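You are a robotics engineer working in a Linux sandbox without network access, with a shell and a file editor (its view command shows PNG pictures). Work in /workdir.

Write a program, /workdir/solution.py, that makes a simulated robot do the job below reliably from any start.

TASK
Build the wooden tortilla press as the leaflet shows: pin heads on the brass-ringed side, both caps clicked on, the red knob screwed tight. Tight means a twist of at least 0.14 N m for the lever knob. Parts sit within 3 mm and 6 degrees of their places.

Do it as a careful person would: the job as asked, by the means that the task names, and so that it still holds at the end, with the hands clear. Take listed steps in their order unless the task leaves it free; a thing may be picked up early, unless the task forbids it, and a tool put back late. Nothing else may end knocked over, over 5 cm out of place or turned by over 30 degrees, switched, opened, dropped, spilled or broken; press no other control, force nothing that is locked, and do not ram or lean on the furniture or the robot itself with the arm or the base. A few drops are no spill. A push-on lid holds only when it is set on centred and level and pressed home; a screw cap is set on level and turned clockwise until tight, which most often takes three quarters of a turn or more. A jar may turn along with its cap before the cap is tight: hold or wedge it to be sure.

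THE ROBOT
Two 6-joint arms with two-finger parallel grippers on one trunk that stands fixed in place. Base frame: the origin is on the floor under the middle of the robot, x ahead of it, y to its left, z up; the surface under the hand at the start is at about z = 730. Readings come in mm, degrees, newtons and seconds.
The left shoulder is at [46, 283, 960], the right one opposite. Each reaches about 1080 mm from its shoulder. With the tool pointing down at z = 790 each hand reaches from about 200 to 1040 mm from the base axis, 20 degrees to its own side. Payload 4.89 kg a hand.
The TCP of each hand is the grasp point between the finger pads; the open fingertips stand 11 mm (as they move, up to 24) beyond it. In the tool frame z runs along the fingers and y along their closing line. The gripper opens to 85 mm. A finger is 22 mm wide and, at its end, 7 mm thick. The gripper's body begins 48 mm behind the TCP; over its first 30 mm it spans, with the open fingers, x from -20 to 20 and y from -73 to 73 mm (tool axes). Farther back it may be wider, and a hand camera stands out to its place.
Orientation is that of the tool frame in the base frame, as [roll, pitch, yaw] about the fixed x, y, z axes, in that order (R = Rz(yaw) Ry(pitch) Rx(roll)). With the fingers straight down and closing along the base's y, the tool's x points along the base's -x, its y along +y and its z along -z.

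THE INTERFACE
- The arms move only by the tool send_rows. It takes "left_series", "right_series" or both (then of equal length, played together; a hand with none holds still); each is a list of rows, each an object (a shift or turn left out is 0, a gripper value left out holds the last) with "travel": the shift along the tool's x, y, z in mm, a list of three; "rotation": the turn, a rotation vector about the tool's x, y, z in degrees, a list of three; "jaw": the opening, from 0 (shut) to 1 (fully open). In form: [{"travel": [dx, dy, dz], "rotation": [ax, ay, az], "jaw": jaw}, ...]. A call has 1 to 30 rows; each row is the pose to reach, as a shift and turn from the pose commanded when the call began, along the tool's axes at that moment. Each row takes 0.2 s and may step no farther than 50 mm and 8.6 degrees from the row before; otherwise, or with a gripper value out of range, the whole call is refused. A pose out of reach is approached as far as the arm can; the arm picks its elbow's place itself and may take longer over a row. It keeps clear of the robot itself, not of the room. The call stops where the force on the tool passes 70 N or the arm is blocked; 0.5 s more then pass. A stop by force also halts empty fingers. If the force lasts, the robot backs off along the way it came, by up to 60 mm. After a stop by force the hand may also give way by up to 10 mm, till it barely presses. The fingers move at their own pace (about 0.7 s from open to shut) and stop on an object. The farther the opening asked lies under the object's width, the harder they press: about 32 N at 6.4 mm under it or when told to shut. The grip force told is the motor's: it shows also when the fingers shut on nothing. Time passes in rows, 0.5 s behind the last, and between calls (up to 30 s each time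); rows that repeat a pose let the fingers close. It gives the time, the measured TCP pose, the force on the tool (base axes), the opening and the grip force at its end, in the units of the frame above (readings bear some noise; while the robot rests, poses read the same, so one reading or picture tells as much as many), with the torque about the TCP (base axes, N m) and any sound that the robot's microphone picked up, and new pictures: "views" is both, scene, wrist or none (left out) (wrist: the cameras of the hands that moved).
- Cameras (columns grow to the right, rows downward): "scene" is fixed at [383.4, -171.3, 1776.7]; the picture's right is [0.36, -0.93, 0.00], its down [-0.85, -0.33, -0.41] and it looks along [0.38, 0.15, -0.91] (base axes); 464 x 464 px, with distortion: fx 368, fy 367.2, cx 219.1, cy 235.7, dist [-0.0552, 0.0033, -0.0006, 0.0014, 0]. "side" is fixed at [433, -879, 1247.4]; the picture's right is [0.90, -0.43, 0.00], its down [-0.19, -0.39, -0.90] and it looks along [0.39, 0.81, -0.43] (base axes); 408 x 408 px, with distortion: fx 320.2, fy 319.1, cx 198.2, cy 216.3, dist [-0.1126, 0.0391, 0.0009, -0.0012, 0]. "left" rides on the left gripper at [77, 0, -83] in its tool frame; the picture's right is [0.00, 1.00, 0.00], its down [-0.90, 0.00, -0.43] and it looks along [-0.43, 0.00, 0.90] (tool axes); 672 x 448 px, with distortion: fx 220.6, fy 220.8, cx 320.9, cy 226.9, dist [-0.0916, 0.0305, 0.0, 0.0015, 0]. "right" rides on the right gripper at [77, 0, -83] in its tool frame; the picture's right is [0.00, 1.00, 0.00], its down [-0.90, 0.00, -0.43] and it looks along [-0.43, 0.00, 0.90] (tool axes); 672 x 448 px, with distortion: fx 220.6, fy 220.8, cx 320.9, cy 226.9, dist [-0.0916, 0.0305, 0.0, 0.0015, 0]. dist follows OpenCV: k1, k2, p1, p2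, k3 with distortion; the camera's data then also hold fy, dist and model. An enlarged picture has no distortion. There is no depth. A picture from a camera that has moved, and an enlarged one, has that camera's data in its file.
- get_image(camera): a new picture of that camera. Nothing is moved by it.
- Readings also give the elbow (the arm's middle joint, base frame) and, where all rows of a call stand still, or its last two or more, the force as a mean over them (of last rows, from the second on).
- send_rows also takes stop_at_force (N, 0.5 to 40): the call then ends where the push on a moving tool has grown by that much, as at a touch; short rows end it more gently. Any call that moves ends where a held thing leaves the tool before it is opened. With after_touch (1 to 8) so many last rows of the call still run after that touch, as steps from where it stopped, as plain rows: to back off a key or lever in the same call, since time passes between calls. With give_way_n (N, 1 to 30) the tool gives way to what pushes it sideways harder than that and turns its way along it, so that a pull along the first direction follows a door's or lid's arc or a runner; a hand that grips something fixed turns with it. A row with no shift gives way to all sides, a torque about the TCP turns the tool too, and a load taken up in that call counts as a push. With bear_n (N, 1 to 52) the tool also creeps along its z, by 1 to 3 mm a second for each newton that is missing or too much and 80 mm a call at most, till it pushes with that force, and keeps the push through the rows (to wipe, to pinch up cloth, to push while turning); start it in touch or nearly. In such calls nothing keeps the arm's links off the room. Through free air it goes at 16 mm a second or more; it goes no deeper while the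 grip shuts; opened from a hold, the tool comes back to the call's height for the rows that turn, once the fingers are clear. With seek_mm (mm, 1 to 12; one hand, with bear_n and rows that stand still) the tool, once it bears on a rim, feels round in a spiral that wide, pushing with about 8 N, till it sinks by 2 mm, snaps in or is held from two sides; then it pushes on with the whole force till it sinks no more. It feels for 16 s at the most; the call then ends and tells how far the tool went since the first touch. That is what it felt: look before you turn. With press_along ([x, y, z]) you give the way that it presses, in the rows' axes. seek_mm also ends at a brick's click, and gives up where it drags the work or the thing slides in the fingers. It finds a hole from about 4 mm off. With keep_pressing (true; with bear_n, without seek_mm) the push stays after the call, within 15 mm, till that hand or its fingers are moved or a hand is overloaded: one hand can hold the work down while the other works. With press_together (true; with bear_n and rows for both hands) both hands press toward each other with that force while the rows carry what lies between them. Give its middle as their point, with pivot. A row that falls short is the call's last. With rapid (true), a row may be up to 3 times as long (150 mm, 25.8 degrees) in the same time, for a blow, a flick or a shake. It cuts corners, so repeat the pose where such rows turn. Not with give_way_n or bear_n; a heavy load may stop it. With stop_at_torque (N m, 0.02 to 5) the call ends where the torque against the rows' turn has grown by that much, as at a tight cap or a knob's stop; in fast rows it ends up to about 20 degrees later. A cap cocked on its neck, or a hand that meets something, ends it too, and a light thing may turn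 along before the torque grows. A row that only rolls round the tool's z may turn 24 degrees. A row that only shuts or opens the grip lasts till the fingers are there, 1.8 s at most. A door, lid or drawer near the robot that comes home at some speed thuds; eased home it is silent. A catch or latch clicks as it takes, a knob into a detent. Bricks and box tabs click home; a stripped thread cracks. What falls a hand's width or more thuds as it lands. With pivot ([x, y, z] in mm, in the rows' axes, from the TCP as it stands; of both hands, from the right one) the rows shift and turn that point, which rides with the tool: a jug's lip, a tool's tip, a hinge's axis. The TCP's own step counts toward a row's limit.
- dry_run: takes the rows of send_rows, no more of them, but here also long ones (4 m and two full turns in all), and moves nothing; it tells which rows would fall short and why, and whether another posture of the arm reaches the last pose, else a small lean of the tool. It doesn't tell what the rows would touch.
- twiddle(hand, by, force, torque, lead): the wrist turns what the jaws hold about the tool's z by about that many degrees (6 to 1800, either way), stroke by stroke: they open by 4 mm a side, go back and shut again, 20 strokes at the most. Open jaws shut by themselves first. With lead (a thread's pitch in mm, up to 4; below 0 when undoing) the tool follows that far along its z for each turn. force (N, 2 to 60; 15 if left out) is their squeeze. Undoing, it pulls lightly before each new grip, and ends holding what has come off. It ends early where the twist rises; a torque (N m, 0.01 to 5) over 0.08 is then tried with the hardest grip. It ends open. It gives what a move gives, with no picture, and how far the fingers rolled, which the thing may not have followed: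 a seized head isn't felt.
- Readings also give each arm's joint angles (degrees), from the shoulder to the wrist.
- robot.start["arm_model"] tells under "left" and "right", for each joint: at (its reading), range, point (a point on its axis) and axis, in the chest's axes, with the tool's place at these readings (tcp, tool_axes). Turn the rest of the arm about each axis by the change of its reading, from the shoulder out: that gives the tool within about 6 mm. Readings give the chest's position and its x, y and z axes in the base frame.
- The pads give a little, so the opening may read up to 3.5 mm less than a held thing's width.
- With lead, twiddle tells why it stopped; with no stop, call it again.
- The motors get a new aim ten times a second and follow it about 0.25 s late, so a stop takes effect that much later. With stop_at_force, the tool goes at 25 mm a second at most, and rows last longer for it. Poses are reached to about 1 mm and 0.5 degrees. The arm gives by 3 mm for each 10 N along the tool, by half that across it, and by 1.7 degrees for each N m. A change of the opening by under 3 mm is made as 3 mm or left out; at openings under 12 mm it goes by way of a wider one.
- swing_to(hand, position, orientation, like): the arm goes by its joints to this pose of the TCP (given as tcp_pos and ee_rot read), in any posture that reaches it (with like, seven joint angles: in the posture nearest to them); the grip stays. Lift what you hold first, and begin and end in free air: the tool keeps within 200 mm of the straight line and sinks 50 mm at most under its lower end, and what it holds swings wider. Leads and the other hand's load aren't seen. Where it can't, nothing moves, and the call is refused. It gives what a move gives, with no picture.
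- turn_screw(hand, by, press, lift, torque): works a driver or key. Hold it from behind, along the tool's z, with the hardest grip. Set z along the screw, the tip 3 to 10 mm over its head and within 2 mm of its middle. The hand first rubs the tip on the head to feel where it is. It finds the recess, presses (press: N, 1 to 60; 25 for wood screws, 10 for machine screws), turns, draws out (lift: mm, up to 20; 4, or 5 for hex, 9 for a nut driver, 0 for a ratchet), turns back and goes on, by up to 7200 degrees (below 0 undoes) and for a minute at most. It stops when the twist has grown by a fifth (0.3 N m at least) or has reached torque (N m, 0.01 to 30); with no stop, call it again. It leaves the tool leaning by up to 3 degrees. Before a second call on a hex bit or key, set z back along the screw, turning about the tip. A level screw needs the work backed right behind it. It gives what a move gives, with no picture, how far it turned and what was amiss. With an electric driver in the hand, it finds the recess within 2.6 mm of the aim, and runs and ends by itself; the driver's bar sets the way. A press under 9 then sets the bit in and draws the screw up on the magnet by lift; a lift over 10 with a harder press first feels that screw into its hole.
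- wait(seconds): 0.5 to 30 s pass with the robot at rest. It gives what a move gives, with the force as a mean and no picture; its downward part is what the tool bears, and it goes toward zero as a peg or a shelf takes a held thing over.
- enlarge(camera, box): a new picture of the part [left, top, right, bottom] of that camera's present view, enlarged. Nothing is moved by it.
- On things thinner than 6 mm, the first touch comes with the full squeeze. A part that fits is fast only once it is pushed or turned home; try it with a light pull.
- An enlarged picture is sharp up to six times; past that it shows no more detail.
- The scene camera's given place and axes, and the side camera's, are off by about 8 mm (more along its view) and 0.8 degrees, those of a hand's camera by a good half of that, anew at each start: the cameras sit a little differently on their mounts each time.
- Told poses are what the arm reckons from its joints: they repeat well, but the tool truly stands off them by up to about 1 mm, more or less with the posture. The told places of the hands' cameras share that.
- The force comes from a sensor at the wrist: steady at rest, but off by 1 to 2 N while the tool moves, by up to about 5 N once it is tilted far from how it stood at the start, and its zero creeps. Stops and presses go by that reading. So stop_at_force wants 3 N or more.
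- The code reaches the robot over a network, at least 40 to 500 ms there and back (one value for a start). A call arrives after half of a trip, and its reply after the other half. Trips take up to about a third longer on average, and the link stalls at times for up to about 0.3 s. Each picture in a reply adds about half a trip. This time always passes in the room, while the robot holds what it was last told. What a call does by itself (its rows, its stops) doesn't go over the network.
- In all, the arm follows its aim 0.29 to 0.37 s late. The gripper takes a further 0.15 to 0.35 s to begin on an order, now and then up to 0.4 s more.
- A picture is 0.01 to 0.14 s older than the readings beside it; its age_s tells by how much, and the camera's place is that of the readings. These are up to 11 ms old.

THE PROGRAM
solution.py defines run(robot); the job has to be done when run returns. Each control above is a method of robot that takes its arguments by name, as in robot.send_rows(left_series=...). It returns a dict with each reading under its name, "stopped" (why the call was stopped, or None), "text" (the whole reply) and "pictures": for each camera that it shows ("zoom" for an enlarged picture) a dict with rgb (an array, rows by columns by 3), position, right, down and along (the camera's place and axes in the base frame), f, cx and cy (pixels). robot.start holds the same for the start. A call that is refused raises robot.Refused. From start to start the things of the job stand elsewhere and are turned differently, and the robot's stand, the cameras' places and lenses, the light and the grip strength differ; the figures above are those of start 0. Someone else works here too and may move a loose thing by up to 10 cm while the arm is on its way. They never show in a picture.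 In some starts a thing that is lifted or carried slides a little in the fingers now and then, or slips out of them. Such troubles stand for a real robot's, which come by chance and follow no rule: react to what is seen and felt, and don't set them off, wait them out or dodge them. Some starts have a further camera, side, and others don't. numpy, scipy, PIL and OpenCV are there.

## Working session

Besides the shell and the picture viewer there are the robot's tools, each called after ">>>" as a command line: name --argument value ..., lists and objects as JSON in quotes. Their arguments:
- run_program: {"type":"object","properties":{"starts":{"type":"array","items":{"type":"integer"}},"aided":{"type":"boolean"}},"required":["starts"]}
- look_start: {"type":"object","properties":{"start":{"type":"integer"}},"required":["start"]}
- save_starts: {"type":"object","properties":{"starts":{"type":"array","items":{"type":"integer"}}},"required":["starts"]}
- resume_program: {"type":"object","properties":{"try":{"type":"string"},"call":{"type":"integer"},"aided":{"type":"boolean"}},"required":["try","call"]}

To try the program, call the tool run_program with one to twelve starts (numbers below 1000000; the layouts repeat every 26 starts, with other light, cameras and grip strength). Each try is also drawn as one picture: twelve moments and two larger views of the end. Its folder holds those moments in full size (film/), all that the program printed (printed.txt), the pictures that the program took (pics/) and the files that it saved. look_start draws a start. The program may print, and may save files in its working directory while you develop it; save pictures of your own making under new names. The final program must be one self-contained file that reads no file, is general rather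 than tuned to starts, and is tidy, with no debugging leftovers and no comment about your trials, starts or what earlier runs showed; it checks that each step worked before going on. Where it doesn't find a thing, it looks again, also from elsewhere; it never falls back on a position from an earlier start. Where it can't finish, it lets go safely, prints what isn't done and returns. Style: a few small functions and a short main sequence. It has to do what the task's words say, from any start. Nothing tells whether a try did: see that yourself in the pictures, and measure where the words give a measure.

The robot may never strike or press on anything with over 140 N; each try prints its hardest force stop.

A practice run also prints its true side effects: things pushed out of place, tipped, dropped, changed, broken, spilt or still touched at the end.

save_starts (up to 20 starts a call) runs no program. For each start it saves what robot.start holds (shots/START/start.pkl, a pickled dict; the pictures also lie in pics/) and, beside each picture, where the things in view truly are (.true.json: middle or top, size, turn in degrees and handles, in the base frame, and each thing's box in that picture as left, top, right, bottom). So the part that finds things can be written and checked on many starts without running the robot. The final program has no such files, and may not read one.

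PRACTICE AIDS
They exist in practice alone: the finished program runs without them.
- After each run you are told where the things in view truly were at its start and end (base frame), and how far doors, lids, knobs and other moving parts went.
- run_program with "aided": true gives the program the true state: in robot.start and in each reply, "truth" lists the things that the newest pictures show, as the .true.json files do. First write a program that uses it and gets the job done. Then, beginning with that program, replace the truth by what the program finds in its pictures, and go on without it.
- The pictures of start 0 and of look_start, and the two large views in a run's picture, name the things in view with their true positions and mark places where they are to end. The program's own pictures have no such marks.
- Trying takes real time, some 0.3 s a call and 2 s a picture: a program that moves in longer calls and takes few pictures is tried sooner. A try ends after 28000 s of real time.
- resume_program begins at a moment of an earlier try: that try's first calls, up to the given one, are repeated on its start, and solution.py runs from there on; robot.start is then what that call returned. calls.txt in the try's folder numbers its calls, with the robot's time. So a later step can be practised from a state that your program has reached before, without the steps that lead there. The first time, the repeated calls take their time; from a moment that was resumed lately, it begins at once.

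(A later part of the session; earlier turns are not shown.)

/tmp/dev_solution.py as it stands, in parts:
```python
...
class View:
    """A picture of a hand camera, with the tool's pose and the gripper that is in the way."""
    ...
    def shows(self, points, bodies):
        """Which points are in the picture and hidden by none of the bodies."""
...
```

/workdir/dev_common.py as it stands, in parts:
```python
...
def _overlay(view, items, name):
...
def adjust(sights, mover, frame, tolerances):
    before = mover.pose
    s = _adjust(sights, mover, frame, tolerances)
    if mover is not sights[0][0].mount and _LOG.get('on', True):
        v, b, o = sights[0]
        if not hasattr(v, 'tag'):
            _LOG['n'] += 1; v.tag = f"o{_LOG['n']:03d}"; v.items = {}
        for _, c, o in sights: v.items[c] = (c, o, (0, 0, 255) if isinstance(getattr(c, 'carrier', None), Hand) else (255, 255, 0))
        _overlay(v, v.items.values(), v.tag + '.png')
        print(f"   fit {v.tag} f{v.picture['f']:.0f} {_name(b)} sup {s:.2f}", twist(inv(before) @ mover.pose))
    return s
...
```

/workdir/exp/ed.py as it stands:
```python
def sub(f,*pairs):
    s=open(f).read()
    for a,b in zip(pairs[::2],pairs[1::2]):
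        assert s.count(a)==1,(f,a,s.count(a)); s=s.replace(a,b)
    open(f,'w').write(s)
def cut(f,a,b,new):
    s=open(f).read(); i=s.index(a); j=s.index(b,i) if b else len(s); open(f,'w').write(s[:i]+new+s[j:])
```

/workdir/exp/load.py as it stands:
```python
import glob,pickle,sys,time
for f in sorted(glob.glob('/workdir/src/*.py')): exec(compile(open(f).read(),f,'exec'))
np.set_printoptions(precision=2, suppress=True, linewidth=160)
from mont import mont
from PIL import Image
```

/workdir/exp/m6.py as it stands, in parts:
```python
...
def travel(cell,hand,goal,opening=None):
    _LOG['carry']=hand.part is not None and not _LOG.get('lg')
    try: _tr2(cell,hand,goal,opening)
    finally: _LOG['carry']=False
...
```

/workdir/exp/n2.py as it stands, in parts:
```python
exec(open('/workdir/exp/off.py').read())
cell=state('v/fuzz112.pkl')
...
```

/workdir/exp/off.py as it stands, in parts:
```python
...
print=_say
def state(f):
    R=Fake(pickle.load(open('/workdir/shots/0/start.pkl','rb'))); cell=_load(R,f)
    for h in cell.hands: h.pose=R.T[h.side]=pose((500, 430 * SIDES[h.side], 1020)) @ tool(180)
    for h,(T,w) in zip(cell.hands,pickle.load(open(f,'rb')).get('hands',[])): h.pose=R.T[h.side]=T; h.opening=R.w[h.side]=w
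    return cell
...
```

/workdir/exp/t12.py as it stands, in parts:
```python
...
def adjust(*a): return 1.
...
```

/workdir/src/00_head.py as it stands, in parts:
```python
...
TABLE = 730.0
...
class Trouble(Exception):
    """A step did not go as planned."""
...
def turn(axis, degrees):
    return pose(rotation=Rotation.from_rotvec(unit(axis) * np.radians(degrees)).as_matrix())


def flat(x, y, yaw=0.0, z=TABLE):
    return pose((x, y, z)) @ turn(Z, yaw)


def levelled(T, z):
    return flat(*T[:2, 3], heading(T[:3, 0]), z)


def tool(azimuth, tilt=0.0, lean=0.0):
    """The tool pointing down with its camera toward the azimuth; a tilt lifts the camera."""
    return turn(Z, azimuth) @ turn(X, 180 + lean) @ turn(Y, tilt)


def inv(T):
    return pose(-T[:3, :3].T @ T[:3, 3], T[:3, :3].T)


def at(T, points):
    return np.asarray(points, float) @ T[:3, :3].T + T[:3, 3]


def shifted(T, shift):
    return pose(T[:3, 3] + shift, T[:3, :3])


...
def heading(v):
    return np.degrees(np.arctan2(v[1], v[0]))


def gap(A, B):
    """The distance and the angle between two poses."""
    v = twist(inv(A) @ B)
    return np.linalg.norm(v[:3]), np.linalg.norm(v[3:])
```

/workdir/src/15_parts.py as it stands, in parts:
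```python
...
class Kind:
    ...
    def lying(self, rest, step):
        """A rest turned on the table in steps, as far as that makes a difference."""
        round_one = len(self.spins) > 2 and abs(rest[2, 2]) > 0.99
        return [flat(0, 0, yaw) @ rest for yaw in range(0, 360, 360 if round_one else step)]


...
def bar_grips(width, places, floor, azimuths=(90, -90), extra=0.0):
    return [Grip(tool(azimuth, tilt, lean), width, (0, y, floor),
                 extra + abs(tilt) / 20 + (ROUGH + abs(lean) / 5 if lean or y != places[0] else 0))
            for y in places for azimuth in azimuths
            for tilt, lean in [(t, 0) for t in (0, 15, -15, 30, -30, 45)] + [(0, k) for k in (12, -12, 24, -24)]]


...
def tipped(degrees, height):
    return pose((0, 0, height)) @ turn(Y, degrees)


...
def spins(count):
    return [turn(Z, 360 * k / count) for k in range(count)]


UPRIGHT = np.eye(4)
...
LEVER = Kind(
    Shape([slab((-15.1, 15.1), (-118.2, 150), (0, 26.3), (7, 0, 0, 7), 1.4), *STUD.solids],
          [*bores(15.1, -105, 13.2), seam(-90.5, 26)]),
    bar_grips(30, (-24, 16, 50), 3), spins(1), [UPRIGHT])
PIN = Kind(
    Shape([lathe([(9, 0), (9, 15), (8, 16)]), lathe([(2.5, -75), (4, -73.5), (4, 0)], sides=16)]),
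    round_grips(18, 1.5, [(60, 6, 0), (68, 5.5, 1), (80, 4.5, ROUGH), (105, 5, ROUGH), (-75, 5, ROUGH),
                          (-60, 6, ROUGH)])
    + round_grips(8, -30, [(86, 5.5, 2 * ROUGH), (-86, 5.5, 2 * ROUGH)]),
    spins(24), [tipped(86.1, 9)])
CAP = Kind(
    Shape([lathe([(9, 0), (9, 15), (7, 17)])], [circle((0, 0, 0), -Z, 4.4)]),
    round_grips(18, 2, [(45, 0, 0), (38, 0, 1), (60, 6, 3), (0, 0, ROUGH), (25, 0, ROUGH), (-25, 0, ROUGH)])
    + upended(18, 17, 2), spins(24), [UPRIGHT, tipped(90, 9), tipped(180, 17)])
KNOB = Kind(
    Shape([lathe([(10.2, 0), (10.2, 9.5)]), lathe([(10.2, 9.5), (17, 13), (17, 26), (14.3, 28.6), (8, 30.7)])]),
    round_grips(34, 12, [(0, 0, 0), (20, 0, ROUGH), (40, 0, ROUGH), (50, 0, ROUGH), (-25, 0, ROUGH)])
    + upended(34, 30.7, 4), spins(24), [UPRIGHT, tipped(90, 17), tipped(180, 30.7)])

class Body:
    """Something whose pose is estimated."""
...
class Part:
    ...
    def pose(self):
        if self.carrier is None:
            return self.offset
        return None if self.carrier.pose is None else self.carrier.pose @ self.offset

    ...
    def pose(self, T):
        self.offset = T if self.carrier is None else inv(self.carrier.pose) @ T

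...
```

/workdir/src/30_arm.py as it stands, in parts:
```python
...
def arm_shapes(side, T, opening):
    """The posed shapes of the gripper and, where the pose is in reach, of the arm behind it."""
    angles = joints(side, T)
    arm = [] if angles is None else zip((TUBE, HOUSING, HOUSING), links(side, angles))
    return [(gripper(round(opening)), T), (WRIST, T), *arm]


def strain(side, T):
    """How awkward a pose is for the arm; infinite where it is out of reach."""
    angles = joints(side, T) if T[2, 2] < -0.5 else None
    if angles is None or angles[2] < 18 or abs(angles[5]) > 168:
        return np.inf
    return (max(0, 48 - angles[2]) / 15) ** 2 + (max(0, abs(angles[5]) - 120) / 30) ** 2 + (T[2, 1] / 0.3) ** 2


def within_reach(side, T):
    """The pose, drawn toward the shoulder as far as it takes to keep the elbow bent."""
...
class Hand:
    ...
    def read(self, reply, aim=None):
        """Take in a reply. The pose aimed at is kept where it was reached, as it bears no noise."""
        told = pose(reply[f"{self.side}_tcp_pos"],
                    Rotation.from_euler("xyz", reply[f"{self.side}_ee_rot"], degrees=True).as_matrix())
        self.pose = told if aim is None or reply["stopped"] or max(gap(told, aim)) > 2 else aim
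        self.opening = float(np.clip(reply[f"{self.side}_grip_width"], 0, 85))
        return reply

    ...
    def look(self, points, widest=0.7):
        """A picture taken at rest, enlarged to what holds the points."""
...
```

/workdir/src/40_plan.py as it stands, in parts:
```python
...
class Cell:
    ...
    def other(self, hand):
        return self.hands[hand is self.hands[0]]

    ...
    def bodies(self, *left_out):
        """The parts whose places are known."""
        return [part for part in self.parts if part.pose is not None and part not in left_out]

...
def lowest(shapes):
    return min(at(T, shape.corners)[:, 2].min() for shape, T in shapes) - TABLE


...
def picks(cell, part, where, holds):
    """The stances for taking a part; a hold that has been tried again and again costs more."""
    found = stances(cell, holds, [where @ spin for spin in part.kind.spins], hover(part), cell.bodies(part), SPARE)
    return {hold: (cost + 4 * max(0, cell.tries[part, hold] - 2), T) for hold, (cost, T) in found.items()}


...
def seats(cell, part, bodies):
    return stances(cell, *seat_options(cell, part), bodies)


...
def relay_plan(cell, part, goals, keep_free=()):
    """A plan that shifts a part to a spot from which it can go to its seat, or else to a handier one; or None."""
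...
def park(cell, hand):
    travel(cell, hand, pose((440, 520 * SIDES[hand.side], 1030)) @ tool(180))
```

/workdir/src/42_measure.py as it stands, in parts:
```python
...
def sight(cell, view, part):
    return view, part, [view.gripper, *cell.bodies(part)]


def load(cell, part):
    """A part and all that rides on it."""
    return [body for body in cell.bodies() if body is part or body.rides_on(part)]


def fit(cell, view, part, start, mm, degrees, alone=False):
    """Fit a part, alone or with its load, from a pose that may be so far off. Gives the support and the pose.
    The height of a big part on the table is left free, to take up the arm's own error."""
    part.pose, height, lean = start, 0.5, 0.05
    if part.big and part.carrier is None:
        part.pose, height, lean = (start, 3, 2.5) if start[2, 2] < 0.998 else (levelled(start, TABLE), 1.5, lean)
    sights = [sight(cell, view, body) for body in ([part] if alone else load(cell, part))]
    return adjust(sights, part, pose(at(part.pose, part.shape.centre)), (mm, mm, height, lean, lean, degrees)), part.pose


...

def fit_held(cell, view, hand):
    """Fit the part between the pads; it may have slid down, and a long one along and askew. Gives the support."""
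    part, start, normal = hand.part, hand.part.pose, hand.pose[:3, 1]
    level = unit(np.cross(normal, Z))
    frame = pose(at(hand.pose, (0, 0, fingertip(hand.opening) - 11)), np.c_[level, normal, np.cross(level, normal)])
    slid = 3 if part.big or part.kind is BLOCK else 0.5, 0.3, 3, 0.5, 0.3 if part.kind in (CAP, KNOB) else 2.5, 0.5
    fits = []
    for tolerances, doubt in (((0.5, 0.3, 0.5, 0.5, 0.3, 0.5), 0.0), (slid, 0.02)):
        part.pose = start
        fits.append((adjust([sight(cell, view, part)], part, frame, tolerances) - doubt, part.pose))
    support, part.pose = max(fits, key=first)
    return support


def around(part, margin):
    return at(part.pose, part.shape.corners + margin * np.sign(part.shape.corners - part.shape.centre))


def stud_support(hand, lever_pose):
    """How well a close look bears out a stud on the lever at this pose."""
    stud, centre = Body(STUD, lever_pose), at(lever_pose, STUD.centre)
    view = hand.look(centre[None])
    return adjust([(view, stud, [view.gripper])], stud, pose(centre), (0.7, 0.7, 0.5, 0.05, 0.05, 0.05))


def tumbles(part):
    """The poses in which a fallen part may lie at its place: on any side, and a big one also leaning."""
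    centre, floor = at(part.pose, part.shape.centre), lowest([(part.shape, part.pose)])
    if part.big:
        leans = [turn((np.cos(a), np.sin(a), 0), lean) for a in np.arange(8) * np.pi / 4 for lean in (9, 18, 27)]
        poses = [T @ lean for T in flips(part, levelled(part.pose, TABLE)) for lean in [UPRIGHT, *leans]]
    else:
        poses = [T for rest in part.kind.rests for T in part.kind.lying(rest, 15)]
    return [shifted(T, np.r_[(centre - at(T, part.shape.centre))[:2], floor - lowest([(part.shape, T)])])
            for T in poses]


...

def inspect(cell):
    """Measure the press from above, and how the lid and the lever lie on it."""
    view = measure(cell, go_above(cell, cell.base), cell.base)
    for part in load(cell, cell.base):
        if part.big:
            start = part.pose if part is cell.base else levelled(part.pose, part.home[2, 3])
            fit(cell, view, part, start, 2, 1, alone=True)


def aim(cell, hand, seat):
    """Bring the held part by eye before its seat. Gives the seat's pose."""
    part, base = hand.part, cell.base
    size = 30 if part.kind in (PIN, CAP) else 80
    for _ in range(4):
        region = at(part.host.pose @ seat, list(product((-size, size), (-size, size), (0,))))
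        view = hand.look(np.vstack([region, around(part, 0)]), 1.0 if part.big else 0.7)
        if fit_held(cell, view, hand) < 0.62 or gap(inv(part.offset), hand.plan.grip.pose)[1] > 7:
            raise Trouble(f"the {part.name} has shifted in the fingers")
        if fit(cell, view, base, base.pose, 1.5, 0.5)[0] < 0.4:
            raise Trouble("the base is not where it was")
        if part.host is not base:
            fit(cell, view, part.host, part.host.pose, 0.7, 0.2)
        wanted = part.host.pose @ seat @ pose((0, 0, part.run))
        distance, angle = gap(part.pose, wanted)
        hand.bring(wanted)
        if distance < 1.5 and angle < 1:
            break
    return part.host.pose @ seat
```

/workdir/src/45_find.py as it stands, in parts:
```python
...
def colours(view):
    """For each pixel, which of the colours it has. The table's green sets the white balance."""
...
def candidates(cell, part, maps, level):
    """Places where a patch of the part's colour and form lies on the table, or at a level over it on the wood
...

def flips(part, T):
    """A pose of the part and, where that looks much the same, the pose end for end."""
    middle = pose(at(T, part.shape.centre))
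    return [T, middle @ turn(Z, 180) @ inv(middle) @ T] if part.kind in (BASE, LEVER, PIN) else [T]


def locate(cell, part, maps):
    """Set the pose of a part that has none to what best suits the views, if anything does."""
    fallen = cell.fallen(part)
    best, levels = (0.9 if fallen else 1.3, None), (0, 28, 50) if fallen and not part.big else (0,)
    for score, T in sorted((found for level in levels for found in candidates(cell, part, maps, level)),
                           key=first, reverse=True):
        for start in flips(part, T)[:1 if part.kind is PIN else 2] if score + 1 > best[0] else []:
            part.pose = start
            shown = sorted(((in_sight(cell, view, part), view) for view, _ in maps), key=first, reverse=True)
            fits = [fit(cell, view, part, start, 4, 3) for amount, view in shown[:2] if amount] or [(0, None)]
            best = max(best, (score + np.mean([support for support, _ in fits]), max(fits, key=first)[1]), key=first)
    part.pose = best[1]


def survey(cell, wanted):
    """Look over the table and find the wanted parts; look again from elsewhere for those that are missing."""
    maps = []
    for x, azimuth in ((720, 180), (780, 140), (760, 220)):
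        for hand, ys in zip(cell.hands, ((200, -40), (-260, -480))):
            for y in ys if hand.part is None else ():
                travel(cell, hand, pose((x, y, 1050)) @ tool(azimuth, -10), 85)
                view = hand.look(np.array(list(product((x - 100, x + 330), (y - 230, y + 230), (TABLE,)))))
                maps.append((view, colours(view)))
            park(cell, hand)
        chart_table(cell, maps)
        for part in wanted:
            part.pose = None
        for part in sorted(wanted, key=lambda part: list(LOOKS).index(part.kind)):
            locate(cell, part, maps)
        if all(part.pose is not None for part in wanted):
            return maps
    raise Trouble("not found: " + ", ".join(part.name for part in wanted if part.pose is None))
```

>>> run_program --starts '[1,7,8,10,32]' --aided true

```text
start 1: the program crashed; ended at 797 s after 351 calls; force stops 0; side effects: none; picture: runs/029_start1/film.png
truly, at the start (base frame, mm): press base middle [904.0, -103.0, 790.0], turned -95.0 degrees; press lid middle [916.0, 192.0, 759.0], turned -180.0 degrees; pressure block middle [822.0, -273.0, 737.0], turned 91.0 degrees; press lever middle [972.0, -360.0, 749.0], turned -178.0 degrees; hinge pin middle [707.0, 124.0, 737.0], turned 12.0 degrees; hinge pin middle [803.0, 198.0, 737.0], turned 16.0 degrees; lever knob middle [705.0, -390.0, 745.0], turned 111.0 degrees; pin cap middle [780.0, -326.0, 738.0], turned -159.0 degrees; pin cap middle [872.0, -360.0, 738.0], turned -158.0 degrees
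truly, at the end (base frame, mm): press base middle [764.0, -72.0, 790.0], turned -118.0 degrees; press lid middle [780.0, -81.0, 787.0], turned -118.0 degrees; pressure block middle [807.0, -217.0, 737.0], turned 87.0 degrees; press lever middle [984.0, -377.0, 749.0], turned -176.0 degrees; hinge pin middle [797.0, 68.0, 737.0], turned 126.0 degrees; hinge pin middle [785.0, 159.0, 737.0], turned 12.0 degrees; lever knob middle [863.0, -222.0, 745.0], turned 66.0 degrees; pin cap middle [940.0, -278.0, 739.0], turned 60.0 degrees; pin cap middle [855.0, -363.0, 738.0], turned -151.0 degrees; tortilla press leaflet middle [1176.0, -405.0, 863.0], turned -88.0 degrees
#71 DROP lid pin at 0.4 [796.  72. 793.] in base [-143.  -38.]
   lies [797.0, 68.0, 737.0] 126.0 94
#114 DROP lid cap at 0.5 [ 847. -279.  792.] in base [144. 171.]
   lies [855.0, -363.0, 738.0] -151.0 0
#153 DROP block at 0.5 [ 810. -211.  847.] in base [101. 106.]
#154 heard: thud
   lies [807.0, -217.0, 737.0] 87.0 0
#193 DROP lever pin at 0.4 [785. 162. 778.] in base [-217.  -90.]
   lies [785.0, 159.0, 737.0] 12.0 94
#235 DROP lever cap at 0.4 [ 753. -255.  822.] in base [166.  77.]
   lies [939.0, -283.0, 739.0] 56.0 90
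#275 DROP knob at 0.7 [ 863. -221.  853.] in base [ 85. 158.]
#276 heard: thud
   lies [863.0, -222.0, 745.0] 66.0 0
#318 DROP lever at 0.4 [ 964. -379.  776.] in base [177. 321.]
   lies [984.0, -377.0, 749.0] -176.0 0
Traceback (most recent call last):
  File "solution.py", line 1589, in run
    _say('calls',_LOG['call'],'t',_LOG['last']['time_s']); _verdict(robot)
                                  ~~~~~~~~~~~~^^^^^^^^^^
KeyError: 'time_s'

start 7: the program ran to its end; ended at 696 s after 319 calls; force stops 0; side effects: none; picture: runs/029_start7/film.png
truly, at the start (base frame, mm): press base middle [835.0, -135.0, 790.0], turned -91.0 degrees; press lid middle [876.0, 149.0, 759.0], turned -98.0 degrees; pressure block middle [844.0, -275.0, 737.0], turned -124.0 degrees; press lever middle [815.0, -405.0, 749.0], turned -76.0 degrees; hinge pin middle [685.0, 136.0, 737.0], turned -1.0 degrees; hinge pin middle [738.0, 124.0, 737.0], turned 10.0 degrees; lever knob middle [860.0, -505.0, 745.0], turned -76.0 degrees; pin cap middle [877.0, 5.0, 738.0], turned -120.0 degrees; pin cap middle [986.0, -408.0, 738.0], turned 173.0 degrees
truly, at the end (base frame, mm): press base middle [716.0, -135.0, 790.0], turned -79.0 degrees; press lid middle [735.0, -132.0, 787.0], turned -79.0 degrees; pressure block middle [828.0, -236.0, 737.0], turned -123.0 degrees; press lever middle [780.0, -374.0, 749.0], turned -90.0 degrees; hinge pin middle [759.0, 68.0, 737.0], turned -117.0 degrees; hinge pin middle [738.0, 124.0, 737.0], turned 10.0 degrees; lever knob middle [775.0, -444.0, 745.0], turned 51.0 degrees; pin cap middle [881.0, -157.0, 738.0], turned -61.0 degrees; pin cap middle [725.0, -334.0, 739.0], turned 8.0 degrees; domino box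 middle [400.0, -780.0, 775.0], turned 4.0 degrees
#72 DROP lid pin at 0.5 [737.  82. 817.] in base [-208.   63.]
   lies [759.0, 68.0, 737.0] -117.0 94
#113 DROP lid cap at 0.6 [ 850. -110.  822.] in base [  2. 137.]
#114 heard: thud
   lies [881.0, -157.0, 738.0] -61.0 180
#154 DROP block at 0.4 [ 822. -244.  822.] in base [128.  83.]
   lies [828.0, -236.0, 737.0] -123.0 0
skip lever pin the lid pin is not where it was
#234 DROP lever cap at 0.8 [ 702. -262.  794.] in base [123. -39.]
   lies [725.0, -334.0, 739.0] 8.0 90
#273 DROP knob at 0.7 [ 754. -489.  771.] in base [355. -33.]
   lies [775.0, -444.0, 745.0] 51.0 180
skip lever something is in the way at the lever
calls 319 t 695.6

start 8: the program crashed; ended at 761 s after 324 calls; force stops 0; side effects: none; picture: runs/029_start8/film.png
truly, at the start (base frame, mm): press base middle [814.0, -79.0, 790.0], turned -85.0 degrees; press lid middle [879.0, 158.0, 759.0], turned 25.0 degrees; pressure block middle [820.0, -231.0, 737.0], turned 65.0 degrees; press lever middle [765.0, -436.0, 749.0], turned 145.0 degrees; hinge pin middle [666.0, 164.0, 737.0], turned -16.0 degrees; hinge pin middle [736.0, 210.0, 737.0], turned 13.0 degrees; lever knob middle [907.0, -241.0, 745.0], turned -90.0 degrees; pin cap middle [961.0, -245.0, 738.0], turned -15.0 degrees; pin cap middle [648.0, -260.0, 738.0], turned -120.0 degrees
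truly, at the end (base frame, mm): press base middle [715.0, -109.0, 790.0], turned -74.0 degrees; press lid middle [733.0, -104.0, 787.0], turned -74.0 degrees; pressure block middle [756.0, -245.0, 737.0], turned -38.0 degrees; press lever middle [792.0, -289.0, 771.0], turned -74.0 degrees; hinge pin middle [649.0, 68.0, 737.0], turned 3.0 degrees; hinge pin middle [782.0, 62.0, 737.0], turned 29.0 degrees; lever knob middle [680.0, 174.0, 747.0], turned -13.0 degrees; pin cap middle [985.0, -169.0, 738.0], turned -5.0 degrees; pin cap middle [633.0, -248.0, 738.0], turned 87.0 degrees; tortilla press leaflet middle [1140.0, -275.0, 863.0], turned -94.0 degrees
#74 DROP lid pin at 0.8 [780.  71. 780.] in base [-154.  115.]
   lies [782.0, 62.0, 737.0] 29.0 94
#117 DROP lid cap at 0.5 [ 765. -205.  799.] in base [106.  22.]
   lies [633.0, -248.0, 738.0] 87.0 180
#155 DROP block at 0.5 [ 783. -181.  825.] in base [88. 46.]
   lies [756.0, -245.0, 737.0] -38.0 180
#195 DROP lever pin at 0.4 [651.  76. 777.] in base [-196.   -7.]
   lies [649.0, 68.0, 737.0] 3.0 94
skip lever cap the lever cap is not where it was
#248 DROP knob at 1.0 [849. -87. 877.] in base [ 18. 136.]
   lies [680.0, 174.0, 747.0] -13.0 94
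#293 DROP lever at 0.5 [ 778. -303.  894.] in base [204.   7.]
   lies [792.0, -289.0, 771.0] -74.0 85
Traceback (most recent call last):
  File "solution.py", line 1589, in run
    _say('calls',_LOG['call'],'t',_LOG['last']['time_s']); _verdict(robot)
                                  ~~~~~~~~~~~~^^^^^^^^^^
KeyError: 'time_s'

start 10: the program crashed; ended at 789 s after 339 calls; force stops 0; side effects: none; picture: runs/029_start10/film.png
truly, at the start (base frame, mm): press base middle [796.0, -166.0, 790.0], turned -98.0 degrees; press lid middle [889.0, 171.0, 759.0], turned 1.0 degrees; pressure block middle [880.0, -311.0, 737.0], turned 88.0 degrees; press lever middle [793.0, -447.0, 749.0], turned -89.0 degrees; hinge pin middle [684.0, 43.0, 737.0], turned 21.0 degrees; hinge pin middle [737.0, 174.0, 737.0], turned 42.0 degrees; lever knob middle [801.0, -553.0, 745.0], turned 175.0 degrees; pin cap middle [736.0, -14.0, 738.0], turned 27.0 degrees; pin cap middle [793.0, -322.0, 738.0], turned -42.0 degrees
truly, at the end (base frame, mm): press base middle [716.0, -196.0, 790.0], turned -74.0 degrees; press lid middle [733.0, -191.0, 787.0], turned -74.0 degrees; pressure block middle [771.0, -307.0, 737.0], turned 70.0 degrees; press lever middle [787.0, -386.0, 745.0], turned 21.0 degrees; hinge pin middle [645.0, -48.0, 737.0], turned 29.0 degrees; hinge pin middle [791.0, -31.0, 737.0], turned 34.0 degrees; lever knob middle [904.0, -226.0, 747.0], turned -49.0 degrees; pin cap middle [1067.0, 32.0, 741.0], turned 107.0 degrees; pin cap middle [687.0, -298.0, 738.0], turned -35.0 degrees; tortilla press leaflet middle [1107.0, -315.0, 863.0], turned -91.0 degrees
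#75 DROP lid pin at 0.9 [790. -23. 786.] in base [-145.  119.]
   lies [791.0, -31.0, 737.0] 34.0 94
#115 DROP lid cap at 0.7 [ 808. -154.  852.] in base [-14. 101.]
skip lid cap no clear way for the left hand
#146 DROP block at 1.0 [ 736. -206.  836.] in base [16. 17.]
   lies [750.0, -260.0, 787.0] -67.0 180
#185 DROP lever pin at 0.6 [643. -47. 795.] in base [-163.  -28.]
   lies [645.0, -48.0, 737.0] 29.0 94
#225 DROP lever cap at 0.6 [ 714. -303.  819.] in base [103. -31.]
   lies [687.0, -298.0, 738.0] -35.0 180
#264 DROP knob at 0.9 [ 851. -207.  875.] in base [ 49. 127.]
   lies [904.0, -226.0, 747.0] -49.0 94
#308 DROP lever at 0.7 [ 768. -294.  894.] in base [109.  23.]
   lies [787.0, -386.0, 745.0] 21.0 90
Traceback (most recent call last):
  File "solution.py", line 1589, in run
    _say('calls',_LOG['call'],'t',_LOG['last']['time_s']); _verdict(robot)
                                  ~~~~~~~~~~~~^^^^^^^^^^
KeyError: 'time_s'

start 32: the program crashed; ended at 821 s after 335 calls; force stops 0; side effects: none; picture: runs/029_start32/film.png
truly, at the start (base frame, mm): press base middle [841.0, -168.0, 790.0], turned 85.0 degrees; press lid middle [965.0, 88.0, 759.0], turned -96.0 degrees; pressure block middle [857.0, -348.0, 737.0], turned 99.0 degrees; press lever middle [916.0, -488.0, 749.0], turned 102.0 degrees; hinge pin middle [721.0, 0.0, 737.0], turned 42.0 degrees; hinge pin middle [778.0, 117.0, 737.0], turned 11.0 degrees; lever knob middle [991.0, -336.0, 745.0], turned -35.0 degrees; pin cap middle [711.0, -388.0, 738.0], turned -128.0 degrees; pin cap middle [875.0, -46.0, 738.0], turned -76.0 degrees
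truly, at the end (base frame, mm): press base middle [821.0, -172.0, 790.0], turned 97.0 degrees; press lid middle [802.0, -174.0, 787.0], turned 97.0 degrees; pressure block middle [909.0, -280.0, 737.0], turned 103.0 degrees; press lever middle [913.0, -343.0, 745.0], turned 17.0 degrees; hinge pin middle [727.0, -252.0, 804.0], turned 94.0 degrees; hinge pin middle [824.0, 142.0, 737.0], turned 111.0 degrees; lever knob middle [1385.0, -295.0, 747.0], turned 127.0 degrees; pin cap middle [904.0, -96.0, 766.0], turned 146.0 degrees; pin cap middle [784.0, -146.0, 789.0], turned -170.0 degrees; tortilla press leaflet middle [1206.0, -376.0, 863.0], turned -102.0 degrees
#88 DROP lid pin at 0.8 [ 750. -211.  859.] in base [-31.  75.]
   lies [727.0, -252.0, 804.0] 94.0 0
#129 DROP lid cap at 0.5 [804. -91. 830.] in base [82.  5.]
   lies [784.0, -146.0, 789.0] -170.0 90
skip block the fingers missed the block
#180 DROP lever pin at 0.7 [818. 142. 767.] in base [311. -38.]
   lies [824.0, 142.0, 737.0] 111.0 94
#221 DROP lever cap at 0.9 [ 908. -118.  891.] in base [ 42. -94.]
#222 heard: thud
   lies [904.0, -96.0, 766.0] 146.0 180
#262 DROP knob at 0.7 [ 937. -383.  771.] in base [-225.  -90.]
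   lies [854.0, -368.0, 747.0] 100.0 94
#304 DROP lever at 0.8 [ 846. -250.  895.] in base [-81. -16.]
   lies [913.0, -343.0, 745.0] 17.0 90
Traceback (most recent call last):
  File "solution.py", line 1589, in run
    _say('calls',_LOG['call'],'t',_LOG['last']['time_s']); _verdict(robot)
                                  ~~~~~~~~~~~~^^^^^^^^^^
KeyError: 'time_s'
```

```bash
cd /workdir; cat > exp/cases.py <<'E'
exec(open('/workdir/exp/off.py').read()); adjust=_adjust
def cases(pat='*'):
    for f in sorted(glob.glob('/workdir/runs/029_*/case*.pkl')):
        d=pickle.load(open(f,'rb')); tag=f.split('start')[1].replace('/case',':')[:-4]
        if pat!='*' and not any(p in d['name'] or p==tag for p in pat.split(',')): continue
        cell=state(f.replace('case','state')); part=next(p for p in cell.parts if p.name==d['name'])
        un=lambda L:[View(p,Body(None,m),o) for p,m,o in L]
        yield tag,cell,part,d,un(d['views']),un(d['near'])
E
cat > exp/n3.py <<'E'
exec(open('/workdir/exp/cases.py').read())
for tag,cell,part,d,views,near in cases(sys.argv[1]):
    t=d['truth']; maps=[(v,colours(v)) for v in views]; part.pose=None
    C=sorted(((s,T,l) for l in ((0,) if part.big else (0,28,50)) for s,T in candidates(cell,part,maps,l)),key=first,reverse=True)
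    print(tag,part.name,t['centre'][2],t['tilt'],*[f"{s:.2f}@{l}"+(f"*{np.linalg.norm(at(T,part.shape.centre)-t['centre']):.0f}" if np.linalg.norm(at(T,part.shape.centre)-t['centre'])<40 else '') for s,T,l in C[:6]])
E
export OMP_NUM_THREADS=1 OPENBLAS_NUM_THREADS=1; (python exp/n3.py pin,lever\$,block > v/g1.txt & python exp/n3.py cap,knob > v/g2.txt; wait); cat v/g1.txt v/g2.txt; python exp/n3.py 1:351,8:324,10:339,32:335; ls runs/029*/case* | tr '\n' ' ' | sed 's/runs.029_start//g'
```

```text
1:104 lid pin 737.0 94 0.97@0*5 0.74@0 0.72@0 0.60@28 0.54@50 0.47@28
1:184 block 737.0 0 1.19@0*2 0.83@50 0.82@0 0.81@28*36 0.80@50 0.75@28
1:225 lever pin 737.0 94 0.94@0*4 0.74@0 0.73@0 0.60@28 0.55@50 0.47@28
10:107 lid pin 737.0 94 0.97@0*4 0.78@0 0.75@0 0.61@28 0.58@28 0.57@50
10:177 block 787.0 180 1.10@50*3 0.79@0 0.71@28 0.70@50 0.64@50 0.62@0
10:216 lever pin 737.0 94 1.05@0*3 0.83@0 0.78@0 0.60@28 0.59@28 0.57@50
32:119 lid pin 804.0 0 0.81@0 0.74@0 0.69@0 0.65@28 0.62@50 0.59@28
32:211 lever pin 737.0 94 1.01@0*4 0.85@0 0.76@0*30 0.64@28 0.62@50 0.56@50
7:103 lid pin 737.0 94 0.94@0*5 0.89@0 0.81@0 0.60@28 0.57@50 0.45@28
7:186 block 737.0 0 1.21@0*1 0.81@28*34 0.77@50 0.66@50 0.60@0 0.59@50
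8:106 lid pin 737.0 94 0.94@0*2 0.93@0 0.88@0 0.57@28 0.50@50 0.44@50
8:186 block 737.0 180 1.29@0*4 0.88@28*32 0.81@50 0.81@50 0.76@28 0.75@50
8:227 lever pin 737.0 94 0.98@0*3 0.92@0 0.86@0 0.57@28 0.50@50 0.42@50
1:146 lid cap 738.0 0 1.12@0*4 0.46@0 0.42@0*18 0.36@28 0.36@28 0.36@50
1:268 lever cap 739.0 90 0.64@0*13 0.44@0 0.43@50 0.39@0 0.36@28 0.36@28
1:307 knob 745.0 0 1.04@0*4 0.71@0 0.44@0 0.36@28 0.36@28 0.35@28
10:256 lever cap 738.0 180 0.57@0*5 0.43@0 0.37@0 0.35@28 0.35@28 0.35@28
10:297 knob 747.0 94 1.02@0*4 0.46@0*17 0.44@0 0.35@28 0.35@28 0.35@28
32:161 lid cap 789.0 90 0.93@50*4 0.77@28*24 0.39@0 0.38@0 0.37@28*27 0.37@28
32:255 lever cap 766.0 180 0.61@28*2 0.40@0 0.40@50*30 0.39@0 0.37@0 0.37@28
32:293 knob 747.0 94 0.72@0*5 0.60@0 0.38@28 0.38@50 0.37@0*20 0.36@28
7:146 lid cap 738.0 180 0.98@0*2 0.46@0*16 0.44@0 0.36@28 0.35@28 0.35@28
7:266 lever cap 739.0 90 1.13@0*3 0.45@0 0.42@0 0.35@28 0.35@28 0.35@28
7:304 knob 745.0 180 0.89@0*5 0.42@0 0.38@0 0.35@28 0.34@28 0.34@50
8:148 lid cap 738.0 180 1.00@0*2 0.41@0 0.40@0 0.36@28 0.36@50 0.36@28
8:280 knob 747.0 94 1.08@0*5 0.45@0*16 0.41@0*25 0.35@28 0.32@50 0.31@28
1:351 lever 749.0 0 0.90@0*6 0.56@0 0.45@0
10:339 lever 745.0 90 1.21@0*8 0.71@0 0.62@0
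32:335 lever 745.0 90 0.96@0*6 0.52@0 0.43@0
8:324 lever 771.0 85 0.53@0*23 0.35@0 0.32@0
1/case104.pkl 1/case146.pkl 1/case184.pkl 1/case225.pkl 1/case268.pkl 1/case307.pkl 1/case351.pkl 10/case107.pkl 10/case177.pkl 10/case216.pkl 10/case256.pkl 10/case297.pkl 10/case339.pkl 32/case119.pkl 32/case161.pkl 32/case211.pkl 32/case255.pkl 32/case293.pkl 32/case335.pkl 7/case103.pkl 7/case146.pkl 7/case186.pkl 7/case266.pkl 7/case304.pkl 8/case106.pkl 8/case148.pkl 8/case186.pkl 8/case227.pkl 8/case280.pkl 8/case324.pkl 
```

```bash
cd /workdir; grep -h "body sup" runs/02[0278]*/log.txt | awk '{print $6}' | paste - - | awk '{a=$1>$2?$1:$2; b=$1>$2?$2:$1; printf "%s/%s ",a,b}'; echo
python - <<'E'
exec(open('exp/ed.py').read())
cut('src/42_measure.py','def fit(cell','def fit_held','''def fit(cell, views, part, start, mm, degrees, alone=False, free=False):
    """Fit a part, alone or with its load, from a pose that may be so far off. Gives the support and the pose.
    Unless it is free it keeps its height and its lean; but the height of a big part takes up the arm's own error."""
    part.pose, height, lean = start, *((mm, degrees) if free else (0.5, 0.05))
    if part.big and part.carrier is None and not free:
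        part.pose, height = (levelled(start, TABLE), 1.5) if lies_flat(start) else (start, 1.5)
    sights = [sight(cell, view, body) for view in views for body in ([part] if alone else load(cell, part))]
    return adjust(sights, part, pose(at(part.pose, part.shape.centre)), (mm, mm, height, lean, lean, degrees)), part.pose


def lies_flat(T):
    return T[2, 2] > 0.998 and T[2, 3] < TABLE + 12


def in_sight(cell, view, part):
    """How much of a part's outline the view shows."""
    probe = view.probe(*sight(cell, view, part)[1:], 1)
    return probe.weights.sum() if probe else 0


def best_fits(cell, views, part, starts, mm, degrees, free=False):
    """Fits from several poses, the one that explains the most edges first: (evidence, support, pose)."""
    fits = []
    for start in starts:
        support, T = fit(cell, views, part, start, mm, degrees, free=free)
        fits.append(((support - 0.5) * sum(in_sight(cell, view, part) for view in views), support, T))
    return sorted(fits, key=first, reverse=True)


''')
cut('src/42_measure.py','def tumbles','def inspect','''def flips(part, T):
    """A pose of the part, and that pose end for end."""
    middle = pose(at(T, part.shape.centre))
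    return [T, middle @ turn(Z, 180) @ inv(middle) @ T]


def measure(cell, hand, part):
    """Look at a part from close by and correct its pose; a fitted one is measured with the whole press."""
    view = hand.look(around(part, 12))
    part = part if part.carrier is None else cell.base
    start, either_way = part.pose, part.kind is PIN or load(cell, part) == [cell.base]
    _, support, T = best_fits(cell, [view], part, flips(part, start) if either_way else [start], 4, 3)[0]
    part.pose = T if support > 0.6 else start
    if support <= 0.6:
        part.doubts += 1
        raise Trouble(f"the {part.name} is not where it was")
    if part.kind is LEVER and lies_flat(T) and stud_support(hand, T) < stud_support(hand, flips(part, T)[1]):
        fit(cell, [view], part, flips(part, T)[1], 2, 0.5)
    return view


def go_above(cell, part, azimuth=0):
    """Take the handier hand to where its camera looks down on a part. Gives that hand."""
    above = (pose(at(part.pose, part.shape.centre)) @ turn(Z, azimuth)
             @ pose((-60, 0, 180 if part.big else 165)) @ tool(180, 10))
    hand = min(cell.hands, key=lambda hand: min(strain(hand.side, above), 50) + gap(hand.pose, above)[0] / 100)
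    park(cell, cell.other(hand))
    travel(cell, hand, within_reach(hand.side, above), 85)
    return hand


def tumbles(part, place):
    """The poses in which a fallen part may lie at a place: on any side, level or, if it is long, leaning."""
    centre, floor = at(place, part.shape.centre), lowest([(part.shape, place)])
    if part.kind in (CAP, KNOB):
        level, leans = [T for rest in part.kind.rests for T in part.kind.lying(rest, 15)], []
    else:
        level = [T @ inv(part.kind.rests[0]) @ rest for T in flips(part, place) for rest in part.kind.rests]
        leans = [turn((np.cos(a), np.sin(a), 0), lean) for a in np.arange(8) * np.pi / 4 for lean in (12, 27)]
    return [[shifted(T, np.r_[(centre - at(T, part.shape.centre))[:2], floor - lowest([(part.shape, T)])])
             for T in poses] for poses in (level, [lean @ T for T in level for lean in leans])]


def examine(cell, part, views):
    """Find how a fallen part lies near its supposed pose. Tells whether it is there."""
    fits = []
    for starts, free in zip(tumbles(part, part.pose), (False, True)):
        for mm, keep in ((8, None), (5, 8), (2, 3)) if not fits or fits[0][1] < 0.8 else ():
            found = best_fits(cell, views, part, starts[:keep], mm, 0.8 * mm, free)
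            starts, fits = [T for _, _, T in found], sorted(fits + found, key=first, reverse=True)
    _, support, part.pose = fits[0]
    return support


''')
sub('src/42_measure.py','fit(cell, view, part, start, 2, 1, alone=True)','fit(cell, [view], part, start, 2, 1, alone=True)','fit(cell, view, base, base.pose','fit(cell, [view], base, base.pose','fit(cell, view, part.host,','fit(cell, [view], part.host,')
cut('src/45_find.py','def flips','def locate','')
sub('src/15_parts.py','''bar_grips(30, (-24, 16, 50), 3), spins(1), [UPRIGHT])''','''bar_grips(30, (-24, 16, 50), 3), spins(1), [UPRIGHT, tipped(90, 15), tipped(-90, 15), tipped(180, 26)])''')
E
cat > exp/n4.py <<'E'
exec(open('/workdir/exp/cases.py').read())
for tag,cell,part,d,views,near in cases(sys.argv[1]):
    t=d['truth']; maps=[(v,colours(v)) for v in views]; part.pose=None
    C=sorted(((s,T,l) for l in ((0,) if part.big else (0,28,50)) for s,T in candidates(cell,part,maps,l)),key=first,reverse=True)
    part.pose=C[0][1]; t0=time.time(); s=examine(cell,part,near); T=part.pose
    print(tag,part.name,f"sup {s:.2f}",(at(T,part.shape.centre)-t['centre']).round(0),'tilt',t['tilt'],f"{np.degrees(np.arccos(T[2,2].clip(-1,1))):.0f} yaw {t['yaw']:.0f} {heading(T[:3,0]):.0f} {heading(T[:3,1]):.0f} {heading(T[:3,2]):.0f}",f'{time.time()-t0:.0f}s',flush=True)
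    for v in near: _overlay(v,[(part,[v.gripper,*cell.bodies(part)],(0,0,255))],f'v/c{tag}_{near.index(v)}.png')
E
export OMP_NUM_THREADS=1 OPENBLAS_NUM_THREADS=1; (timeout 550 python exp/n4.py pin,block,1:351,8:324,10:339,32:335 > v/g1.txt 2>&1 & timeout 550 python exp/n4.py cap,knob > v/g2.txt 2>&1; wait); cat v/g1.txt v/g2.txt
```

```text
0.98/0.03 0.87/0.02 0.98/0.06 0.50/0.15 0.50/0.10 0.95/0.02 0.76/0.02 0.98/0.02 0.89/0.02 0.43/0.02 0.49/0.02 0.91/0.02 0.95/0.02 0.98/0.02 0.95/0.21 0.96/0.02 0.71/0.02 0.92/0.02 0.92/0.02 0.50/0.13 0.50/0.10 0.94/0.02 0.98/0.11 0.91/0.11 0.04/0.02 0.02/0.02 0.50/0.11 0.97/0.02 0.98/0.05 0.50/0.15 
1:104 lid pin sup 0.86 [-0.  1. -1.] tilt 94 87 yaw 126 -10 164 76 3s
1:184 block sup 0.97 [ 0. -0. -0.] tilt 0 0 yaw 87 -93 -3 169 1s
1:225 lever pin sup 0.87 [-1.  1.  0.] tilt 94 86 yaw 12 86 176 86 0s
1:351 lever sup 0.97 [-1. -0.  0.] tilt 0 0 yaw -176 -176 -86 87 1s
10:107 lid pin sup 0.94 [-1.  1. -1.] tilt 94 86 yaw 34 108 -162 108 0s
10:177 block sup 0.96 [ 0.  1. -1.] tilt 180 0 yaw -67 113 -157 101 1s
10:216 lever pin sup 0.88 [-1.  1. -1.] tilt 94 86 yaw 29 101 -169 101 0s
10:339 lever sup 0.95 [-1.  0. -1.] tilt 90 90 yaw 21 -147 11 101 1s
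32:119 lid pin sup 0.50 [368. 274. -67.] tilt 0 86 yaw 94 80 170 80 1s
32:211 lever pin sup 0.85 [-0.  0. -0.] tilt 94 86 yaw 111 157 -113 157 0s
32:335 lever sup 0.94 [-1. -0. -1.] tilt 90 90 yaw 17 -43 -149 121 1s
7:103 lid pin sup 0.95 [-0.  1. -1.] tilt 94 86 yaw -117 68 158 68 0s
7:186 block sup 0.97 [ 0. -0. -1.] tilt 0 0 yaw -123 -123 -33 158 1s
8:106 lid pin sup 0.93 [-2. -0. -1.] tilt 94 86 yaw 29 102 -168 102 0s
8:186 block sup 0.93 [-1.  2. -1.] tilt 180 0 yaw -38 142 -128 50 1s
8:227 lever pin sup 0.90 [-1.  0. -1.] tilt 94 86 yaw 3 78 168 78 0s
8:324 lever sup 0.90 [-8. -8. -4.] tilt 85 95 yaw -74 107 -50 -141 12s
1:146 lid cap sup 1.00 [-0.  0. -0.] tilt 0 0 yaw -151 -1 89 -147 2s
1:268 lever cap sup 0.89 [ 0. -0. -1.] tilt 90 90 yaw 56 -45 -125 145 2s
1:307 knob sup 0.98 [-1.  0. -1.] tilt 0 0 yaw 66 3 93 11 2s
10:256 lever cap sup 0.88 [-0.  1. -1.] tilt 180 180 yaw -35 -179 91 62 2s
10:297 knob sup 0.74 [-0.  0. -1.] tilt 94 90 yaw -49 -144 132 42 2s
32:161 lid cap sup 0.84 [-0.  0. -2.] tilt 90 90 yaw -170 -87 -170 100 2s
32:255 lever cap sup 0.83 [-0. -0. -1.] tilt 180 180 yaw 146 -179 91 -86 2s
32:293 knob sup 0.67 [-1.  0. -1.] tilt 94 90 yaw 100 -179 83 -7 2s
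7:146 lid cap sup 0.84 [ 1.  0. -1.] tilt 180 180 yaw -61 177 87 25 2s
7:266 lever cap sup 0.90 [ 1. -0. -1.] tilt 90 90 yaw 8 115 9 -81 2s
7:304 knob sup 0.92 [ 1. -1. -0.] tilt 180 180 yaw 51 177 87 -41 3s
8:148 lid cap sup 0.93 [ 0.  1. -2.] tilt 180 180 yaw 87 -179 91 17 2s
8:280 knob sup 0.79 [-1. -0. -2.] tilt 94 90 yaw -13 105 3 -87 2s
```

```bash
cd /workdir; python - <<'E'
import cv2,numpy as np,glob
fs=[f'v/c{t}_{k}.png' for t in ('32:293','10:297','8:280') for k in (0,1,2)]
ims=[cv2.imread(f)[104:344,216:456] for f in fs]
cv2.imwrite('v/a.png',np.vstack([np.hstack([cv2.resize(i,(360,360),interpolation=cv2.INTER_CUBIC) for i in ims[k:k+3]]) for k in (0,3)]))
E
```

```text
(no output)
```

View /workdir/v/a.png

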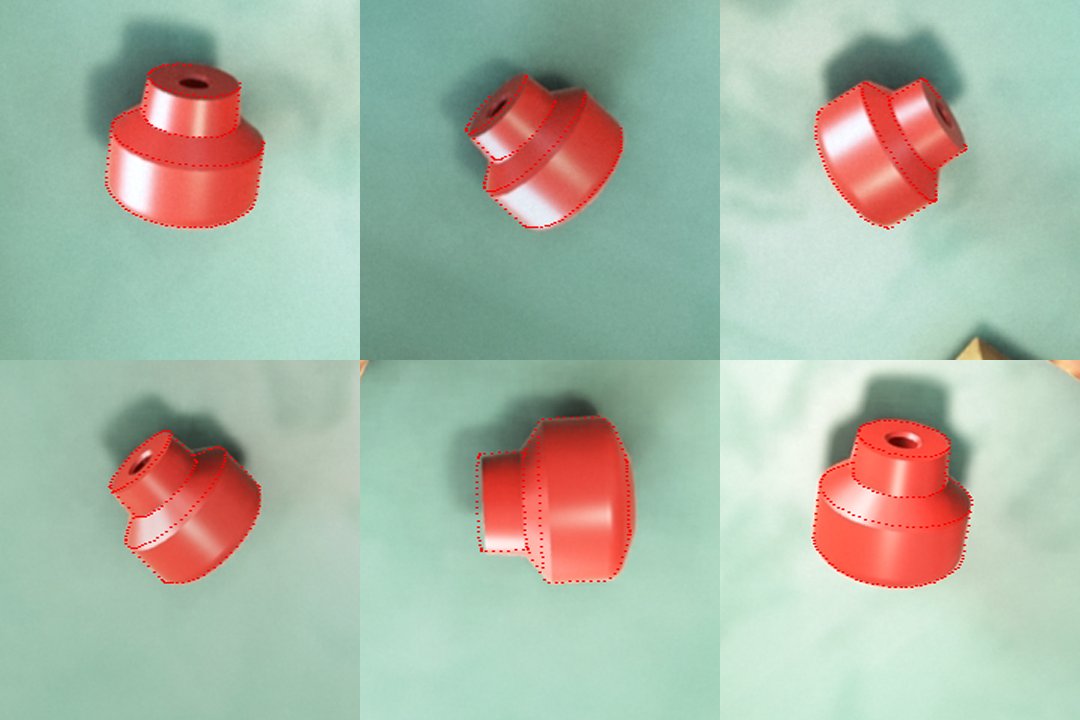

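```bash
cd /workdir; python - <<'E'
exec(open('exp/ed.py').read())
sub('src/15_parts.py','(17, 13), (17, 26), (14.3, 28.6)','(17, 13.3), (16.4, 26), (14.3, 28.6)','[UPRIGHT, tipped(90, 17), tipped(180, 30.7)]','[UPRIGHT, tipped(94, 18.2), tipped(180, 30.7)]')
E
export OMP_NUM_THREADS=1 OPENBLAS_NUM_THREADS=1; python exp/n4.py knob
cat > exp/n2.py <<'E'
exec(open('/workdir/exp/off.py').read())
cell=state('runs/028_start4/state460.pkl'); p=cell.parts[8]; G=KNOB.grips
for yaw in range(0,360,45):
    p.pose=flat(760,-230,yaw)@KNOB.rests[1]
    S=picks(cell,p,p.pose,product(cell.hands,G)); 
    goals=seats(cell,p,cell.bodies(p)); t=time.time(); plan=relay_plan(cell,p,goals)
    print(yaw,[(h.side[0],G.index(g),float(round(c[0],1))) for (h,g),c in S.items()],plan and (plan.cost,plan.hand.side,G.index(plan.grip)))
for g in G:
    for r in KNOB.rests:
        T=min((flat(0,0)@r@s@g.pose for s in KNOB.spins),key=lambda T:T[2,2]); sh=arm_shapes('left',T,50)
        print(f"{T[2,2]:.2f} {lowest(sh[:1]):.1f} {lowest(sh[1:2]):.1f}",end=' | ')
    print()
E
python exp/n2.py
```

```text
1:307 knob sup 0.81 [-1.  0.  0.] tilt 0 0 yaw 66 3 93 90 3s
10:297 knob sup 0.78 [-0.  0. -2.] tilt 94 94 yaw -49 -139 131 41 3s
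32:293 knob sup 0.66 [-1. -0. -1.] tilt 94 94 yaw 100 173 83 -7 3s
7:304 knob sup 0.86 [ 1. -1. -0.] tilt 180 180 yaw 51 -177 93 -173 3s
8:280 knob sup 0.78 [-1.  0. -2.] tilt 94 94 yaw -13 94 4 -86 2s
0 [('l', 5, 3.5), ('l', 6, 3.0), ('r', 5, 2.5), ('r', 6, 2.5)] None
45 [('r', 5, 2.5), ('r', 6, 2.5)] None
90 [('r', 5, 5.2), ('r', 6, 2.5)] None
135 [('l', 3, 2.9), ('r', 3, 2.9), ('r', 5, 3.5), ('r', 6, 3.1)] (np.float64(5.632182349096496), 'right', 3)
180 [('l', 3, 2.5), ('r', 3, 2.5)] (np.float64(5.2304864424150725), 'right', 3)
225 [('r', 3, 2.5)] (np.float64(5.2304864424150725), 'right', 3)
270 [] None
315 [('r', 3, 3.7), ('r', 5, 2.5), ('r', 6, 2.5)] (np.float64(6.464014331856529), 'right', 3)
-1.00 14.4 110.9 | 0.07 -57.3 -44.0 | 1.00 -105.2 -295.2 | 
-0.94 14.2 92.2 | -0.28 4.7 -44.6 | 0.94 -106.9 -292.7 | 
-0.77 13.8 59.4 | -0.59 4.4 -1.5 | 0.77 -94.1 -253.2 | 
-0.64 13.5 40.8 | -0.72 4.5 19.9 | 0.64 -82.7 -220.9 | 
-0.91 14.1 68.3 | -0.36 4.5 -4.4 | 0.91 -105.1 -286.1 | 
0.77 -86.1 -245.2 | -0.69 5.4 16.4 | -0.77 5.8 51.4 | 
0.64 -74.7 -212.9 | -0.81 6.8 38.8 | -0.64 5.5 32.8 | 
```

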